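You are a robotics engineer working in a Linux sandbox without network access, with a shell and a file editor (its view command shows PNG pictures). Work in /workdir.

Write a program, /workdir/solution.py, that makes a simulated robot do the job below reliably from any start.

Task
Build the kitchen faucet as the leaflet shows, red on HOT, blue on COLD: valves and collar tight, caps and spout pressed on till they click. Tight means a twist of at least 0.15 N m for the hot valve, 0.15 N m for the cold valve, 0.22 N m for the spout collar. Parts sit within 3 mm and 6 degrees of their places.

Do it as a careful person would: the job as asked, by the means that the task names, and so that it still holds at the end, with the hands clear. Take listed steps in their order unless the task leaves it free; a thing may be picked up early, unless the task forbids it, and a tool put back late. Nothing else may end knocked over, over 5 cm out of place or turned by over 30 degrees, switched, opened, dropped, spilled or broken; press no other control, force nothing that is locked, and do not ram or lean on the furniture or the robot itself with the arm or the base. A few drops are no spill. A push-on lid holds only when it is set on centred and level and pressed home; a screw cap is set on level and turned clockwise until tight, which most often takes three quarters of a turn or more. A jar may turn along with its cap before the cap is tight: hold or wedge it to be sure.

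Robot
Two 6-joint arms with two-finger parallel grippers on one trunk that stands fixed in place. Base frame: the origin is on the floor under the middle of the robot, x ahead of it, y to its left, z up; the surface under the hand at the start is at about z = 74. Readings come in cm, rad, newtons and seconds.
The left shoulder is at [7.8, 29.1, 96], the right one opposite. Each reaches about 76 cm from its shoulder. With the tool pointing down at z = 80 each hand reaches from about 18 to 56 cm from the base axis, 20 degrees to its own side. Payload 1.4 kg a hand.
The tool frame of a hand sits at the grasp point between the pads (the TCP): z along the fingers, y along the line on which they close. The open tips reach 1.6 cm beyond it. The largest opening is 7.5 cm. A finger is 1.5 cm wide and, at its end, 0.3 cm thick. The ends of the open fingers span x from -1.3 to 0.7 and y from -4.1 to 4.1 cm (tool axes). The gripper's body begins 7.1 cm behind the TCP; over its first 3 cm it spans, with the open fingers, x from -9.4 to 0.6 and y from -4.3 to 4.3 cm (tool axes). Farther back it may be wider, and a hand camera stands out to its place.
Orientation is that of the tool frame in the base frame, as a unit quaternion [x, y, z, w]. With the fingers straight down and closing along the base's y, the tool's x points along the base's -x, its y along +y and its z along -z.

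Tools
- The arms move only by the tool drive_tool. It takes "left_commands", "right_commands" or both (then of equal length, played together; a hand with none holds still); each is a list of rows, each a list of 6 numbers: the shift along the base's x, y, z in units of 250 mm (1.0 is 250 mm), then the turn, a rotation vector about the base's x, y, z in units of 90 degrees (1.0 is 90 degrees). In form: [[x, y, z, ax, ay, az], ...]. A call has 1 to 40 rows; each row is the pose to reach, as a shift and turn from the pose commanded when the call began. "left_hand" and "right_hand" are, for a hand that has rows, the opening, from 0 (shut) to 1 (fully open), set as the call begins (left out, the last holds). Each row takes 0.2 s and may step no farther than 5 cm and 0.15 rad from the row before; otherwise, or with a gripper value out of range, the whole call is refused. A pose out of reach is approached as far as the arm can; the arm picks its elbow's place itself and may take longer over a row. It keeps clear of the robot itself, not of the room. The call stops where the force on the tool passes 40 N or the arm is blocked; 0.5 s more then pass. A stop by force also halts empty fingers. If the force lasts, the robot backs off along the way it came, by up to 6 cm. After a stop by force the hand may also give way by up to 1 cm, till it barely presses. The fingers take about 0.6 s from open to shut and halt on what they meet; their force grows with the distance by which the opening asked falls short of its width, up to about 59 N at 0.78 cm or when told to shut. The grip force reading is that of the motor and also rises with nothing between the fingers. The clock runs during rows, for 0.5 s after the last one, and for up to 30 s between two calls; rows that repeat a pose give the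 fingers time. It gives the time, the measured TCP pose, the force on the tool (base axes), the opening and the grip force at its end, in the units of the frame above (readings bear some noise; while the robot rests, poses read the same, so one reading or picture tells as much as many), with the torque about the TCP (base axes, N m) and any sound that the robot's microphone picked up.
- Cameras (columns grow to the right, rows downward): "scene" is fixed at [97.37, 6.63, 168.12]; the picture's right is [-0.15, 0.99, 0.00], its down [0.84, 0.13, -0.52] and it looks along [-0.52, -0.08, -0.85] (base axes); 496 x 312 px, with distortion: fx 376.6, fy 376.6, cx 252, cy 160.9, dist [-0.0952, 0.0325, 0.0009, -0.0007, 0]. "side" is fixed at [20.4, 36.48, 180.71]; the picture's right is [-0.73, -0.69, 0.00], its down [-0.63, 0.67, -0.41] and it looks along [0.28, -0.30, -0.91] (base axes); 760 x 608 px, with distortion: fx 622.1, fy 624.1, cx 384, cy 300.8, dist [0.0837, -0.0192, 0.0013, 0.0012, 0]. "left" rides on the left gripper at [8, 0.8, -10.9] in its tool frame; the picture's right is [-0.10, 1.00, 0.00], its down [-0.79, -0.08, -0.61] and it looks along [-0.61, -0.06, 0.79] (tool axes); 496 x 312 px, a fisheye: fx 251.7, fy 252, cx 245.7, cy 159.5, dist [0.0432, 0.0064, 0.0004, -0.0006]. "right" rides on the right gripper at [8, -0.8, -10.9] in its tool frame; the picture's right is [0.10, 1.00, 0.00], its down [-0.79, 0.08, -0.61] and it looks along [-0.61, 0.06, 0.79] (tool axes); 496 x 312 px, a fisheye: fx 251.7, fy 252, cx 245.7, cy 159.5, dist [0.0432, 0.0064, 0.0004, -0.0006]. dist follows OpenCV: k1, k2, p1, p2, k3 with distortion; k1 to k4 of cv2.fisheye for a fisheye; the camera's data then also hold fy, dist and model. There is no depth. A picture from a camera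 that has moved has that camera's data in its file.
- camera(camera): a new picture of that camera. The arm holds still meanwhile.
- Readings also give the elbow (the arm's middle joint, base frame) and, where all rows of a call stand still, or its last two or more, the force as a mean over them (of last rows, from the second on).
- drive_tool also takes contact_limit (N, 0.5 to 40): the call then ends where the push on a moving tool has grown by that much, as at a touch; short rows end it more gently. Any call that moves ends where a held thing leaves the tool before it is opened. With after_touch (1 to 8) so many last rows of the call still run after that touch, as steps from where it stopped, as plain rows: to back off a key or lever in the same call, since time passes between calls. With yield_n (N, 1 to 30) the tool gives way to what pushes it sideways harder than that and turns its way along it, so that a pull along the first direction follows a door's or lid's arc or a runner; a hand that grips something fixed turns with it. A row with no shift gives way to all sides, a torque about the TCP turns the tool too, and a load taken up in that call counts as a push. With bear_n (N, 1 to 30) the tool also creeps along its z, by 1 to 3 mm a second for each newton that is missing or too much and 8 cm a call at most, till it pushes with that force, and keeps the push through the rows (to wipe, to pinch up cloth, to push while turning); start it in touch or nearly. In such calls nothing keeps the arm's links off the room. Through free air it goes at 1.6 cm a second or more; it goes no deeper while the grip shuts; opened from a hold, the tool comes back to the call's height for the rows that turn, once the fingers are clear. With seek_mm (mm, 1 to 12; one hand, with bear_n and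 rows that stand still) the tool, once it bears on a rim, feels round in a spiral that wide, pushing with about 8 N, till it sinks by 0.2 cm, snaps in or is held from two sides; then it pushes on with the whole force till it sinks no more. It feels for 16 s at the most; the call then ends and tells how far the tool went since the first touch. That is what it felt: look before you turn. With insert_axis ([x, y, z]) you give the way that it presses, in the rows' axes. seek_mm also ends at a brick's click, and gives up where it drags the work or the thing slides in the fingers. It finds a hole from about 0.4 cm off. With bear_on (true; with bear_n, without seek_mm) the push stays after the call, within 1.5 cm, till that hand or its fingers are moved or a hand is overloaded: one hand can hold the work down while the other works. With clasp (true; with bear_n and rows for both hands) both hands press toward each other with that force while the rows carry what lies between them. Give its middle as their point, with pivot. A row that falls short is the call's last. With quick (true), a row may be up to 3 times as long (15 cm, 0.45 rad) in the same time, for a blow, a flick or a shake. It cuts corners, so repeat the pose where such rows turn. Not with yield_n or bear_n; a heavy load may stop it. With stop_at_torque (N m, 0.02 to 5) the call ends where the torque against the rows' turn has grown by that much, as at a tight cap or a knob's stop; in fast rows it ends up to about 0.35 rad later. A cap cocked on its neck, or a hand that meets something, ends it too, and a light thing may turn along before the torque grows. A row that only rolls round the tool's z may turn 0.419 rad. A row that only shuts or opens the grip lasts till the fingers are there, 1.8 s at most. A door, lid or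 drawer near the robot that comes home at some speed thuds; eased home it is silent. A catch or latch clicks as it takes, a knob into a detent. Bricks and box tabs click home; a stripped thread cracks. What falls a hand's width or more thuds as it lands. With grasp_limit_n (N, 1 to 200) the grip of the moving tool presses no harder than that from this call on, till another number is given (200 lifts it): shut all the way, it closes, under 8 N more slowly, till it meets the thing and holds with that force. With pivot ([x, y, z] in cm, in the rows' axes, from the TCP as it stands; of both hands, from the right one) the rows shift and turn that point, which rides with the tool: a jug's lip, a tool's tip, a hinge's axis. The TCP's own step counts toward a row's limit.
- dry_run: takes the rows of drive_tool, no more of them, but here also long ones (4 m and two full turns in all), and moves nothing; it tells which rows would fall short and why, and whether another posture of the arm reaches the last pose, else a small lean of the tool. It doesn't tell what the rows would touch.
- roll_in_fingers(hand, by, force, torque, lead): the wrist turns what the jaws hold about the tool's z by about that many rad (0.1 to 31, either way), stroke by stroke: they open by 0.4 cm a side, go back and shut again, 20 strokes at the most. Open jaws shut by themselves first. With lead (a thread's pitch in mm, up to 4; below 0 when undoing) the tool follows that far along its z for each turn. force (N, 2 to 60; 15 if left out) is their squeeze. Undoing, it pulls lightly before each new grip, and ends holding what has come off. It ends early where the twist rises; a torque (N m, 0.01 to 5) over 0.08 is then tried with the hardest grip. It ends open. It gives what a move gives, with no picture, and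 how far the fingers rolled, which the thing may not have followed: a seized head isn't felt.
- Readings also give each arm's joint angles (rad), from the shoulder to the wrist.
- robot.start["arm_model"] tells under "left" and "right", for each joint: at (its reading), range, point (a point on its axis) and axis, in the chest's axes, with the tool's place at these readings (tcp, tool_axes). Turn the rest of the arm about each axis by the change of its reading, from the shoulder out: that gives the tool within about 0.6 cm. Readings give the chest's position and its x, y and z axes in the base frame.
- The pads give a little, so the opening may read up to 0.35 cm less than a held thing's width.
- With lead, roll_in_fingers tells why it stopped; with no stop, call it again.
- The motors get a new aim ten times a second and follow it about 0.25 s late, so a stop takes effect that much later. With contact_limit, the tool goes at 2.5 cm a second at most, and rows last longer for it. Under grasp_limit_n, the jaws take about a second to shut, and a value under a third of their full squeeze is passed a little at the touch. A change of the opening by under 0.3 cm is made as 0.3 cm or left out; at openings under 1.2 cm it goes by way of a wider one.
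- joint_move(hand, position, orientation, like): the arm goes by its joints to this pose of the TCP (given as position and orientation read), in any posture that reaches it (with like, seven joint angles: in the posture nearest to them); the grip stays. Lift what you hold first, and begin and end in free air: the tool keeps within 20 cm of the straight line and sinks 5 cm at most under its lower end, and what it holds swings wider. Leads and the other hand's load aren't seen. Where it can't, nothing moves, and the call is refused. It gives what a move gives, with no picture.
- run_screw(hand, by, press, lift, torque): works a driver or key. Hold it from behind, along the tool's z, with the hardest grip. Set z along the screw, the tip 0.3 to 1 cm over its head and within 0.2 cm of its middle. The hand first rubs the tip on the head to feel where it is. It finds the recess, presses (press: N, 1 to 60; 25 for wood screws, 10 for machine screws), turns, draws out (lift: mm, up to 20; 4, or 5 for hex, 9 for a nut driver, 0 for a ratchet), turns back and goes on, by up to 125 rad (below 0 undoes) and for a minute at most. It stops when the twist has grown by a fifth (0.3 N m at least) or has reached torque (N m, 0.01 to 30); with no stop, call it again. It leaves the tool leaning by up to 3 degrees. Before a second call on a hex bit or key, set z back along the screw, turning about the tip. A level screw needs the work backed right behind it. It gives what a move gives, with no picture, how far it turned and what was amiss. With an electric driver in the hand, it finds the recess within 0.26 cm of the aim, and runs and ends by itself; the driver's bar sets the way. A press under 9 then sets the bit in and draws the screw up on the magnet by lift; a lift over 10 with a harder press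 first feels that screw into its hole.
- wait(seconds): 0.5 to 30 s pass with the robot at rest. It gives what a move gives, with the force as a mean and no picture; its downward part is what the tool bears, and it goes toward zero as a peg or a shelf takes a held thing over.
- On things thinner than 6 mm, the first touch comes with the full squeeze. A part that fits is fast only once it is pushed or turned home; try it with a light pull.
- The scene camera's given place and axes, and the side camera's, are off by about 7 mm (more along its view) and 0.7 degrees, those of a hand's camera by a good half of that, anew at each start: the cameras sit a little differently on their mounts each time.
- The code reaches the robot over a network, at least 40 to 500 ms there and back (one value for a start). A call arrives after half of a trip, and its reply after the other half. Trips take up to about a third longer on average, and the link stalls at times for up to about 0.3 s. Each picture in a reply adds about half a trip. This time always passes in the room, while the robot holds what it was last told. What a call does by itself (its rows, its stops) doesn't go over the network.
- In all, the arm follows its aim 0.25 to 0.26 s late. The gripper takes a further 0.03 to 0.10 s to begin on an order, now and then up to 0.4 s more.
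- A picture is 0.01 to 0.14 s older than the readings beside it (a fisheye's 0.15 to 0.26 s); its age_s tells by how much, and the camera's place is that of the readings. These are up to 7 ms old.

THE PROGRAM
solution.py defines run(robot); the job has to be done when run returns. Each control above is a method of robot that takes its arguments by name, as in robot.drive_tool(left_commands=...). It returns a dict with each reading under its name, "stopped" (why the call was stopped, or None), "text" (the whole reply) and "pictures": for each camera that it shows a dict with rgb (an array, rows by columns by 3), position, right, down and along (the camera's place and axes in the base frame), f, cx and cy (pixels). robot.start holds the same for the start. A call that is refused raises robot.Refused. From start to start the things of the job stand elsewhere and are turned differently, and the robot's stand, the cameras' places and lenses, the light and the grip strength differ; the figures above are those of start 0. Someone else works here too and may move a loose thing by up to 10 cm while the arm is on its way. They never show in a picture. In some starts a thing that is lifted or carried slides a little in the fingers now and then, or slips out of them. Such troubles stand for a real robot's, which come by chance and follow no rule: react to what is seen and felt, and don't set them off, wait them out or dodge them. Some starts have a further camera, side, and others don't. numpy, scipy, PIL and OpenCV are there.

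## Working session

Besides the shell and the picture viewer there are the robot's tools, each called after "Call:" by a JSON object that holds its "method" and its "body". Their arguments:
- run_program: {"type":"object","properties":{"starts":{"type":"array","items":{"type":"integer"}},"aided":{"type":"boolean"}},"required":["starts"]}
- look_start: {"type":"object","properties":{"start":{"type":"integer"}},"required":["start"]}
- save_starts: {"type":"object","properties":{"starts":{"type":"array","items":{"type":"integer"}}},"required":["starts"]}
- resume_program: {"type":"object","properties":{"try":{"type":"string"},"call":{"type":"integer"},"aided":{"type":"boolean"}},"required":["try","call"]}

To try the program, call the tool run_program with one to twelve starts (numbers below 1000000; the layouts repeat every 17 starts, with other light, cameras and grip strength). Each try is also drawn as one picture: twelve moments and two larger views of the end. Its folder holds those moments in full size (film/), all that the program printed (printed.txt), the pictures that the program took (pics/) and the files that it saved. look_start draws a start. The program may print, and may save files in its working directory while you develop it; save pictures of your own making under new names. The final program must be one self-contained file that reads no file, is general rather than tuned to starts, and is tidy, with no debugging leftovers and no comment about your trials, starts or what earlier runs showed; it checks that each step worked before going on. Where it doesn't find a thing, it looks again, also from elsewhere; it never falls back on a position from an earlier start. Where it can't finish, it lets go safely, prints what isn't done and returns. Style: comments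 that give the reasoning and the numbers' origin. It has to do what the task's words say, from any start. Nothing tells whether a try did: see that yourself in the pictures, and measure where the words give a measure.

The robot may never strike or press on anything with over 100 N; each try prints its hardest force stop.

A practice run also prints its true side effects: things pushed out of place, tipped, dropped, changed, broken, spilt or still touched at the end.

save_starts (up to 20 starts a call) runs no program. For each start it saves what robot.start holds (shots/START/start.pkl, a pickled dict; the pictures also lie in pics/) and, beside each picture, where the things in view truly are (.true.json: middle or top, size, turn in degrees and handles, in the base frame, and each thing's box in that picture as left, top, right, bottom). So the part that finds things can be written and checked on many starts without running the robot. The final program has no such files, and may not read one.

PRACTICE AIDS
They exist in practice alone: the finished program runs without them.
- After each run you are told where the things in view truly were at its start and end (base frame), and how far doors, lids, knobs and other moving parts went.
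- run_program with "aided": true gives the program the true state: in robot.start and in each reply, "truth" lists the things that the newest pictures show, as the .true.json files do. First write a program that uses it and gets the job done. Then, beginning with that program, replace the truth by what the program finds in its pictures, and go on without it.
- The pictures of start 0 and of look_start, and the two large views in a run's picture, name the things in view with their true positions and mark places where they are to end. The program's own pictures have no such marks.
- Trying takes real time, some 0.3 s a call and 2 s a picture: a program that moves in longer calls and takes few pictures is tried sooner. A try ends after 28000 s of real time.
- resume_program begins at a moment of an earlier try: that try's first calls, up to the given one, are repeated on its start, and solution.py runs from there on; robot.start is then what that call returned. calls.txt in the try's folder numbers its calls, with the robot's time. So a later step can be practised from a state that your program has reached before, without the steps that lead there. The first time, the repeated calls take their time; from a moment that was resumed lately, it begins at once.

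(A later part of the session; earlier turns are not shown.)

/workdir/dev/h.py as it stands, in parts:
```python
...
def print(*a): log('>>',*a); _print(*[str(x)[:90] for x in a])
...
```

```bash
cd /workdir && ls && wc -l src/*.py && cat mk.sh && cat dev/par.sh && ls dev runs | head -150
```

```text
__pycache__
dev
dv.py
lg
mk.sh
pics
runs
shots
solution.py
src
src_old1
src_old2
src_old3
src_old4
src_old5
src_old6
start0
tl.py
v
   170 src/10_geo.py
   152 src/20_arm.py
   151 src/30_plan.py
    95 src/40_see.py
   375 src/45_fit.py
    83 src/50_faucet.py
   102 src/55_parts.py
   219 src/60_scene.py
   213 src/65_grips.py
   219 src/70_crew.py
   134 src/75_hands.py
   294 src/80_fit_in.py
   160 src/85_job.py
  2367 total
#!/bin/bash
# mk.sh exp : experiment build from all src modules, the dev harness and a dev file
cd /workdir; cat src/*.py dev/h.py dev/$1.py > solution.py; python3 -m py_compile solution.py
(OMP_NUM_THREADS=1 python3 - "range(0,${2:-12},2)" < dev/$1.py > /tmp/a.txt 2>&1 &  OMP_NUM_THREADS=1 python3 - "range(1,${2:-12},2)" < dev/$1.py > /tmp/b.txt 2>&1; wait); cat /tmp/a.txt /tmp/b.txt
dev:
ba.py
base.py
bias.py
col.py
col2.py
col3.py
e1.py
e2.py
e3.py
e4.py
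e5.py
e6.py
ed.py
em.py
exp.py
f1.py
f2.py
f3.py
f4.py
f5.py
f6.py
f7.py
fing.py
fing2.py
g1.py
g2.py
g3.py
g4.py
g5.py
h.py
lay.py
p1.py
p2.py
p3.py
par.sh
prof.py
prof2.py
rec.py
t1.py
t10.py
t11.py
t12.py
t13.py
t14.py
t2.py
t3.py
t4.py
t5.py
t6.py
t7.py
t8.py
t9.py
x.py

runs:
002_start4
003_start0
004_start0
005_start8
006_start0
006_start3
006_start5
007_start4
008_start8
009_start0
010_start8
011_start8
012_start8
013_start8
014_start8
015_start8
016_start8
017_start8
018_start0
018_start1
018_start10
018_start11
018_start2
018_start3
018_start4
018_start5
018_start6
018_start7
018_start8
018_start9
019_start3
019_start4
020_start3
020_start4
021_start3
022_start3
023_start1
023_start2
023_start3
023_start4
024_start0
024_start1
024_start10
024_start3
024_start5
024_start6
025_start0
025_start1
025_start10
025_start2
025_start3
025_start4
025_start5
025_start6
026_start0
026_start1
026_start10
026_start2
026_start3
026_start4
026_start5
026_start6
027_start0
027_start2
027_start3
027_start4
027_start5
027_start6
027_start7
027_start8
```

```bash
cd /workdir && cat dv.py && cat dev/h.py && cat dev/t6.py && cat dev/g3.py && python3 -c "from dv import *; print('ok')"
```

```text
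# dev helpers on top of the src modules
import glob,pickle,json,types,time,sys
from tl import st,tr,save,grid,lab,big
for _f in sorted(glob.glob('/workdir/src/*.py')): exec(compile(open(_f).read(),_f,'exec'))
np.set_printoptions(precision=2,suppress=True,linewidth=170)
class FakeRobot:
    def __init__(s,start): s.start=start
def arms_of(start):
    rig=Rig(FakeRobot(start)); return rig,{n:Arm(rig,n) for n in SIDES}
def pic_of(arms,rec):
    a=arms[rec['cam']]; a.rig.readings=rec['r']; p=Picture(a,rec['pic']); p.truth=rec.get('truth'); p.tag=rec.get('tag'); p.n=rec.get('n'); return p
def dots(im,uv,s,col=(255,0,255),r=1.0):
    for u in ((np.asarray(uv).reshape(-1,2)+.5)*s-.5):
        if abs(u).max()<5000: cv2.circle(im,tuple(np.round(u*16).astype(int).tolist()),int(16*r),col,-1,cv2.LINE_AA,4)
def recs(d): return [pickle.load(open(f,'rb')) for f in sorted(glob.glob(glob.glob(f'/workdir/runs/{d}')[0]+'/snap*.pkl'))]
def load(d):
    R=recs(d); rig,A=arms_of(st(int(d.split('start')[1])%17)); return A,[pic_of(A,r) for r in R]
def overlay(p,pieces,pose,s=2,others=(),im=None,col=(255,0,255)):
    if im is None: im=big(p.rgb,s)
    eye=carry(inverse(pose),place_of(p.pose)); sp=3*min(25,distance(place_of(p.pose),place_of(pose)))/252
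    rows=np.concatenate([q.edges(eye,sp) for q in pieces]); rows=rows[~hidden(eye,rows[:,:3],pieces)]
    P=carry(pose,rows[:,:3]); P=P[~hidden(place_of(p.pose),P,others)]; dots(im,p.project(P),s,col); return im
def crop(im,p,pt,s,h=40):
    u,v=np.round((p.project(np.array(pt,float))+.5)*s).astype(int); h=int(h*s)
    return cv2.getRectSubPix(im,(2*h,2*h),(float(u),float(v)))
def calib(A,P,start=None):
    for a in A.values(): find_fingertips(a,[p for p in P if p.arm is a and p.tag=='table'])
    f=spot_faucet([p for p in P if p.tag=='table']) if start is None else start
    S=Scene(f[0][1]); F=S.faucet
    F.fits=[x for x in [Thing(FAUCET,g).fit(p,.7,.05) for p,g in f] if x.support>.45]; mis=calibrate(F)
    for it in range(3):
        for p in P: p.reckon()
        F.fits=[x for x in [F.fit(p,(.5,.25,.15)[it],(.025,.015,.01)[it]) for p in P] if x.support>.45 and x.count>80]; mis=calibrate(F)
    for p in P: p.reckon()
    return S,mis
def zoom(p,pieces,pose,pt,h=30,size=330,others=(),both=False):
    s=size/2/h; c=p.project(np.array(pt,float)); M=np.array([[s,0,size/2-s*c[0]],[0,s,size/2-s*c[1]]])
    im=cv2.warpAffine(p.rgb,M,(size,size),flags=cv2.INTER_CUBIC); raw=im.copy()
    if pieces:
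        eye=carry(inverse(pose),place_of(p.pose)); sp=2*distance(place_of(p.pose),pt)/252
        rows=np.concatenate([q.edges(eye,sp) for q in pieces]); rows=rows[~hidden(eye,rows[:,:3],pieces)]
        P=carry(pose,rows[:,:3]); P=P[~hidden(place_of(p.pose),P,others)]; dots(im,p.project(P)@M[:,:2].T+M[:,2],1,(255,0,255),1.1)
    return np.hstack([raw,im]) if both else im
def tpose(t):
    c=t['centre']; L=t['size'][2]
    if t['tilt']>60: return shift(*c)@spin(Z,math.radians(t['yaw']))@spin(Y,math.pi/2)@shift(z=-L/2)
    return shift(c[0],c[1],t['foot_top_z'][0])@spin(Z,math.radians(t['yaw']))
def refload(i):
    FXY,CAL=pickle.load(open('/workdir/v/ref.pkl','rb')); R=recs(f'018_start{i}'); rig,A=arms_of(st(i))
    for h in A: A[h].errors=CAL[i][h]
    return shift(*FXY[i]),A,[pic_of(A,r) for r in R]
def mosaic(P,T,hx,hy,z,k=.1,pw=8):
    x,y=np.meshgrid(np.arange(hx,-hx,-k),np.arange(hy,-hy,-k),indexing='ij'); Q=carry(T,np.dstack([x,y,0*x+z])); num=den=0
    for p in P:
        uv=p.project(Q); w=sample(p.free,uv)*(30/np.linalg.norm(Q-place_of(p.pose),axis=-1))**pw; num=num+sample(p.smooth,uv)*w[...,None]; den=den+w
    return (num/(den[...,None]+1e-6)).astype(np.uint8)
def truths(P):
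    out=[]
    for p in P:
        for t in p.truth or []:
            if not any(o['name']==t['name'] and distance(o['centre'],t['centre'])<1 for o in out): out.append(t)
    return out
KN={'jumper washer':WASHER,'hot valve':HOT_VALVE,'cold valve':COLD_VALVE,'valve shroud':SHROUD,'cross handle':HANDLE,'hot index cap':HOT_CAP,'cold index cap':COLD_CAP,'spout seal':SEAL,'spout collar':COLLAR,'swan neck spout':SPOUT}
BY={k.name:k for k in PARTS}
def detload(i):
    E,F,sb,vb,lf,L=pickle.load(open(f'/workdir/v/det{i}.pkl','rb')); R=[r for r in recs(f'018_start{i}') if r['tag']!='narrow']; rig,A=arms_of(st(i))
    for h in A: A[h].errors,A[h].fingertips=E[h]
    S=Scene(F); S.spout_board,S.valve_board,S.leaflet=sb,vb,lf; S.loose=[Thing(BY[n],T) for n,T,r in L]
    S.G=F@inverse(shift(*pickle.load(open('/workdir/v/ref.pkl','rb'))[0][i]))
    return S,A,[pic_of(A,r) for r in R]
def show(q,h=None,size=240,n=3,both=False):
    return [lab(zoom(f.picture,q.shape.pieces,f.pose,q.middle,h=h or 1.25*q.shape.size*252/distance(place_of(f.picture.pose),q.middle),size=size,others=f.picture.own_hand,both=both),f'{q.shape.name} {f.support:.2f}') for f in q.fits[:n]]
FAU={i:v for i,v in enumerate([(53.5,0),(48.5,0),(38.5,-5),(43.5,-5),(43.5,5),(53.5,-5),(53.5,5),(43.5,-5),(38.5,5),(53.5,5),(48.5,5),(53.5,0),(53.5,5),(53.5,-5),(43.5,0),(43.5,0),(53.5,5)])}
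def true_thing(t):
    k=KN[t['name']]; c=np.array(t['centre'])
    if k is SPOUT: return Thing(k,shift(*c[:2],c[2]-8.55)@spin(Z,math.radians(t['yaw']+90))@shift(5.5))
    tilt=math.radians(t['tilt']); R=spin(Z,math.radians(t['yaw']))@spin(Y,tilt)
    return Thing(k,shift(*c)@R@shift(*-k.middle))
def true_scene(i):
    rig,A=arms_of(st(i)); S=Scene(shift(*FAU[i])); T=tr(i)
    if i<12:
        D,_,P=detload(i); Gi=inverse(D.G); S.leaflet=Gi@D.leaflet; S.spout_board=Gi@D.spout_board; S.valve_board=Gi@D.valve_board
        for t in truths(P):
            if not any(o['name']==t['name'] and distance(o['centre'],t['centre'])<1 for o in T): T.append(t)
    else:
        S.leaflet=shift(FAU[i][0]+18,FAU[i][1]+5)
        for t in T:
            if t['name']=='valve board': S.valve_board=shift(*t['centre'][:2])@spin(Z,math.radians(t['yaw']+90))
            if 'swan' in t['name']: S.spout_board=raised(true_thing(t).pose,-75)@inverse(SOCKET); S.spout_board[2,3]=0
    S.loose=[true_thing(t) for t in T if t['name'] in KN]
    if i<12:
        for q in S.loose:
            c=[o for o in D.loose if o.shape is q.shape and distance(carry(Gi,o.middle),q.middle)<1.3]
            if c and (not upright(q.pose) or q.shape is SEAL): q.pose=shift(*(q.middle-carry(Gi,c[0].middle)))@Gi@c[0].pose
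    return S,A
def snap(run,n):
    "picture n of a harness run, with the state it was taken in"
    d=glob.glob(f'/workdir/runs/{run}')[0]; r=pickle.load(open(f'{d}/snap{n:04d}.pkl','rb')); r['pic']['rgb']=cv2.imdecode(r['pic']['rgb'],1)
    i=int(d.split('start')[1]); s=st(i%17)
    if i>=17 and os.path.exists(d+'/start.pkl'): s=pickle.load(open(d+'/start.pkl','rb'))
    rig,A=arms_of(s); D=r['state']
    for h in A: A[h].errors,A[h].fingertips=D['cal'][h]; A[h].held=D['held'][h] and Thing(BY[D['held'][h][0]],D['held'][h][1])
    p=pic_of(A,r); p.A=A; p.r=r['r']; p.call=r['call']; p.S=None
    if D['scene']:
        F,sb,vb,lf,L,B,h=D['scene']; S=p.S=Scene(F); S.spout_board,S.valve_board,S.leaflet,S.hot_is_left=sb,vb,lf,h
        S.loose=[Thing(BY[n],T) for n,T in L]; S.built=[Thing(BY[n],T) for n,T in B]; p.G=F@inverse(shift(*FAU[i%17]))
    return p
def sheet(run,ns,name='s',cols=4,s=1):
    ims=[]
    for n in ns:
        p=snap(run,n); ims.append(lab(cv2.resize(p.rgb,None,fx=s,fy=s,interpolation=cv2.INTER_AREA if s<1 else cv2.INTER_CUBIC),f'{n} {p.arm.name} {p.tag} {p.r["clock"]:.0f}'))
    save(grid(ims,cols),name)
import os
def trace(run):
    f=open(glob.glob(f'/workdir/runs/{run}')[0]+'/trace.pkl','rb'); out=[]
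    while True:
        try: out.append(pickle.load(f))
        except Exception: return out
def job_of(p):
    j=Job.__new__(Job); j.arms=list(p.A.values()); j.rig=p.arm.rig; j.scene=p.S; j.unseen=[]; j.shunned=[]
    for a in j.arms:
        a.aim=a.read_pose(); a.opening=a.width
        if a.held: a.grip=HANDLING[a.held.shape].grips[0]
    return j

# ---------------------------------------------------------------- dev harness
import os,pickle,time,traceback,resource
np.set_printoptions(precision=2,suppress=True,linewidth=200)
START=int(os.getcwd().split('start')[-1]); LOG=open('log.txt','w',buffering=1)
NAMES={'jumper washer':WASHER,'hot valve':HOT_VALVE,'cold valve':COLD_VALVE,'valve shroud':SHROUD,'cross handle':HANDLE,'hot index cap':HOT_CAP,'cold index cap':COLD_CAP,'spout seal':SEAL,'spout collar':COLLAR,'swan neck spout':SPOUT}
BY={k.name:k for k in PARTS}
FAU=[(53.5,0),(48.5,0),(38.5,-5),(43.5,-5),(43.5,5),(53.5,-5),(53.5,5),(43.5,-5),(38.5,5),(53.5,5),(48.5,5),(53.5,0),(53.5,5),(53.5,-5),(43.5,0),(43.5,0),(53.5,5)][START%17]
SEEN={}; J=None; NP=[0]; NC=[0]; TRUTH=[[]]; CTX=['']
def log(*a): LOG.write(f"[{NC[0]} {J.rig.readings['clock']:.0f}s] "+' '.join(str(x) for x in a)+'\n')
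def pack(t): return t and (t.shape.name,t.pose)
def state(j):
    s=j.scene
    return dict(cal={a.name:(a.errors,a.fingertips) for a in j.arms},held={a.name:pack(a.held) for a in j.arms},scene=s and (s.faucet.pose,s.spout_board,s.valve_board,s.leaflet,[pack(q) for q in s.loose],[pack(q) for q in s.built],s.hot_is_left))
def restore(j,d):
    for a in j.arms: a.errors,a.fingertips=d['cal'][a.name]
    F,sb,vb,lf,L,B,h=d['scene']; s=j.scene=Scene(F); s.spout_board,s.valve_board,s.leaflet,s.hot_is_left=sb,vb,lf,h
    s.loose=[Thing(BY[n],T) for n,T in L]; [setattr(q,'rating',.9) for q in s.loose]; s.built=[Thing(BY[n],T) for n,T in B]
def versus(q):
    "estimate minus truth of the middle, in the true frame"
    G=shift(*FAU)@inverse(J.scene.faucet.pose); m=carry(G,q.middle); c=[t for t in TRUTH[0] if NAMES.get(t['name']) is q.shape]
    if not c: return 'no truth'
    t=min(c,key=lambda t:distance(t['centre'],m)); return f"err {m-t['centre']} tilt {math.degrees(math.acos(min(1,q.pose[2,2]))):.0f}/{t['tilt']} true {t['centre']} yaw {t['yaw']}"
_call=Rig.call
def call(s,name,**k):
    r=_call(s,name,**k); NC[0]+=1
    if name=='camera':
        NP[0]+=1; TRUTH[0]=r.get('truth') or []; SEEN.update({(t['name'],k):t for t in TRUTH[0] if t['name'] in NAMES for k in [[u for u in TRUTH[0] if u['name']==t['name']].index(t)]}); p=dict(r['pictures'][k['camera']]); p['rgb']=cv2.imencode('.png',p['rgb'])[1]
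        pickle.dump(dict(cam=k['camera'],tag=CTX[0],n=NP[0],call=NC[0],pic=p,r={a:b for a,b in s.readings.items() if a not in('pictures','text','arm_model','truth')},truth=r.get('truth'),state=state(J)),open(f'snap{NP[0]:04d}.pkl','wb'))
    else:
        x=[l for l in r['text'].split('\n') if 'heard' in l or 'reach' in l]
        if x or (r['stopped'] and 'asked' not in r['stopped']): log('   !',r['stopped'],*[l[:200] for l in x])
    return r
Rig.call=call
def traced(cls,name,show):
    f=getattr(cls,name)
    def g(s,*a,**k):
        old=CTX[0]; CTX[0]=name
        try: r=f(s,*a,**k)
        except Setback as e: log('  ',name,'SETBACK',e); raise
        finally: CTX[0]=old
        x=show(s,r,*a,**k)
        if x: log('  ',name,x)
        return r
    setattr(cls,name,g)
def tl(T): return round(math.degrees(math.acos(np.clip(-T[2,2],-1,1))))
def sup(q): return ' '.join(f'{f.support:.2f}/{f.count}' for f in q.fits)
def names(L): return [(q.shape.name,round(float(q.rating),2),np.round(q.middle,1).tolist()) for q in L]
traced(Job,'next_move',lambda s,m,part,step,*a,**k: f"{part.shape.name} "+('NONE' if m.arm is None else f"{m.arm.name} grip {HANDLING[part.shape].grips.index(m.grip)} cost {m.cost:.1f} tilt {tl(m.pick)}>{tl(m.put)} from {part.middle} rest {None if m.rest is None else (place_of(m.rest),upright(m.rest))}"))
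traced(Job,'inspect',lambda s,r,part,arm: f"pic {NP[0]} {r[0].rating:.2f} {sup(r[0])} moved {r[0].middle-part.middle} {versus(r[0])}")
_search=Job.search; WHOLE=[0]
def search(s,p,near=None,**k):
    if near is None and NP[0]>40:
        WHOLE[0]+=1
        if WHOLE[0]>2: raise Defeat('dev: too many searches')
    before=list(s.scene.loose); m=[x.name for x in s.scene.missing()]; CTX[0]='search'; _search(s,p,near,**k)
    log(f"   search pic {NP[0]} for {m} near {near} {k} found {names([q for q in s.scene.loose if q not in before])} truth",[(t['name'],t['centre'],t['tilt']) for t in SEEN.values() if NAMES[t['name']].name in m])
Job.search=search
traced(Job,'take',lambda s,r,m,part,p: f"pic {NP[0]} {SUP[0][-1]} width {m.arm.width} force {m.arm.reading('grasp_force')} hold {place_of(m.arm.held.pose)}")
traced(Job,'set_down',lambda s,r,*a: 'ok')
traced(Job,'lay_aside',lambda s,r,*a: 'ok')
traced(Job,'measure',lambda s,r,arm,step,**k: f"pic {NP[0]} d {r:.2f} off {s.sideways(arm,step)[:2]} z {arm.holding().pose[2,3]:.2f} hold {place_of(arm.held.pose)} {SUP[0][-1-bool(k.get('may_have_slid')):]} {versus(arm.holding())}")
traced(Job,'check',lambda s,r,arm,step,h,g: f"pic {NP[0]} {r[1]} rating {r[0].rating:.2f} {SUP[0][-1-len(g):]} off {place_of(r[0].pose)-place_of(h.pose)} {versus(Thing(step.kind,r[0].pose))}")
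traced(Job,'strokes',lambda s,r,*a: f"{r[0].name} {np.array(r[1:])}")
traced(Job,'screw',lambda s,r,*a: f"tight")
traced(Job,'insert',lambda s,r,*a: None)
traced(Job,'holds_twist',lambda s,r,arm,c,t: f"{r} need {t:.2f} {TR[-6:]}")
traced(Job,'approach',lambda s,r,arm,g: not r and f"FAILED {place_of(arm.pose)-place_of(g)}")
SUP=[[]]; TR=[]; _loc=Thing.located
def located(s,*a,**k):
    r=_loc(s,*a,**k); SUP[0]=(SUP[0]+[sup(r)])[-4:]; return r
Thing.located=located
TRACE=open('trace.pkl','wb'); SINK=[None]; _send=Arm.send
def send(s,poses,**k):
    a0=s.aim; r=_send(s,poses,**k)
    pickle.dump(dict(n=NC[0],ctx=CTX[0],arm=s.name,a0=a0,aim=poses[-1],rows=len(poses),k=k,ok=r,read=s.read_pose(),true=s.pose,q=s.reading('joint angles'),f=s.reading('force'),t=s.reading('ft_torque'),w=s.width,clock=s.rig.readings['clock']),TRACE); TRACE.flush()
    TR.append(s.reading('ft_torque')[2])
    if SINK[0] is not None: SINK[0].append(f"{zof(s):.2f}/{s.reading('force')[2]:.0f}")
    if 'stop_at_torque' in k: STROKES.append(f"{'' if r else '!'}{s.reading('ft_torque')[2]:.2f}/{s.reading('force')[2]:.0f}/{s.pose[2,3]:.2f}/{s.width}")
    return r
STROKES=[]; _screw=Job.screw
def screw(s,*a):
    try: return _screw(s,*a)
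    finally: log('     strokes',*STROKES); STROKES.clear()
Job.screw=screw
def zof(a): return a.holding().pose[2,3] if a.held else carry(a.pose,[.13,0,TIP])[2]
Arm.send=send; _sink=Job.sink
def sink(s,arm,depth,push,*a,**k):
    SINK[0]=[f"{zof(arm):.2f}/{arm.reading('force')[2]:.0f}"]
    try: return _sink(s,arm,depth,push,*a,**k)
    finally: log(f'   sink {depth:.2f} {push}',*(SINK[0] if len(SINK[0])<14 else SINK[0][:3]+['..']+SINK[0][-10:]),'' if arm.held is None else f'foot {place_of(inverse(s.scene.faucet.pose)@arm.holding().pose)[:2]}'); SINK[0]=None
Job.sink=sink; _do=Job.do
def do(s,step): log('STEP',step.name); return _do(s,step)
Job.do=do
_print=print
def print(*a): log('>>',*a); _print(*[str(x)[:90] for x in a])
_survey=Job.survey; FRESH=[False]
def survey(j):
    f=f'/workdir/v/cache{START}.pkl'
    if os.path.exists(f) and not FRESH[0]: return restore(j,pickle.load(open(f,'rb')))
    _survey(j); log('survey',NP[0],'faucet',j.scene.faucet.pose[:2,3]-FAU,j.scene.hot_is_left,'missing',[k.name for k in j.scene.missing()],'cpu',round(time.process_time()))
    log('loose',[(q.shape.name,round(float(q.rating),2)) for q in j.scene.loose])
    pickle.dump(state(j),open(f,'wb'))
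Job.survey=survey; _init=Job.__init__
def init(j,robot):
    global J
    pickle.dump(dict(robot.start),open('start.pkl','wb')); _init(j,robot); J=j
Job.__init__=init
def begin(robot): j=Job(robot); j.survey(); return j
def guarded(f):
    def run(robot):
        try: f(robot)
        except Exception: x=traceback.format_exc(); log(x); _print(x[-200:])
        log('END cpu',round(time.process_time()),'MB',resource.getrusage(0).ru_maxrss//1024,'pics',NP[0])
    return run
traced(Job,'ease_down',lambda s,r,step,seal: f"{r.name} high {-unit(seal.pose[:3,2]*[1,1,0])} tool y {r.pose[:3,1]} tilt {tl(r.pose)}")
from dv import *
FXY=pickle.load(open('v/ref.pkl','rb'))[0]
for i in eval(sys.argv[1]):
    A,P=load(f'018_start{i}'); P=[p for p in P if p.tag!='narrow']; TT=truths(P); t0=time.time(); S,mis=calib(A,P); t1=time.time()
    S.find_fixtures(P); L=S.find_parts(P,PARTS,S.table_span()); t2=time.time()
    def report():
        G=shift(*FXY[i])@inverse(S.faucet.pose); line=''
        for t in TT:
            if t['name'] not in KN: continue
            c=[q for q in L if q.shape is KN[t['name']]]; q=min(c,key=lambda q:distance(carry(G,q.middle),t['centre'])) if c else None
            d=distance(carry(G,q.middle),t['centre']) if q else 99; dt=np.degrees(math.acos(q.pose[2,2]))-t['tilt'] if q else 0
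            line+=f"{KN[t['name']].name[:6]} "+(f"{q.rating:.2f}/{d:.1f}"+(f'/T{dt:.0f}' if abs(dt)>6 else '') if d<2 else 'MISSING')+' '
        print('  ',np.round(S.faucet.pose[:2,3]-FXY[i],2),round(np.degrees(heading(S.faucet.pose[:,0])),1),line,len(L))
    print(i,len(mis),np.median(mis).round(1),'t',round(t1-t0),round(t2-t1)); report()
    pickle.dump(({h:(A[h].errors,A[h].fingertips) for h in A},S.faucet.pose,S.spout_board,S.valve_board,S.leaflet,[(q.shape.name,q.pose,q.rating) for q in L]),open(f'v/det{i}.pkl','wb'))
FRESH[0]=True
run=guarded(run)
ok
```

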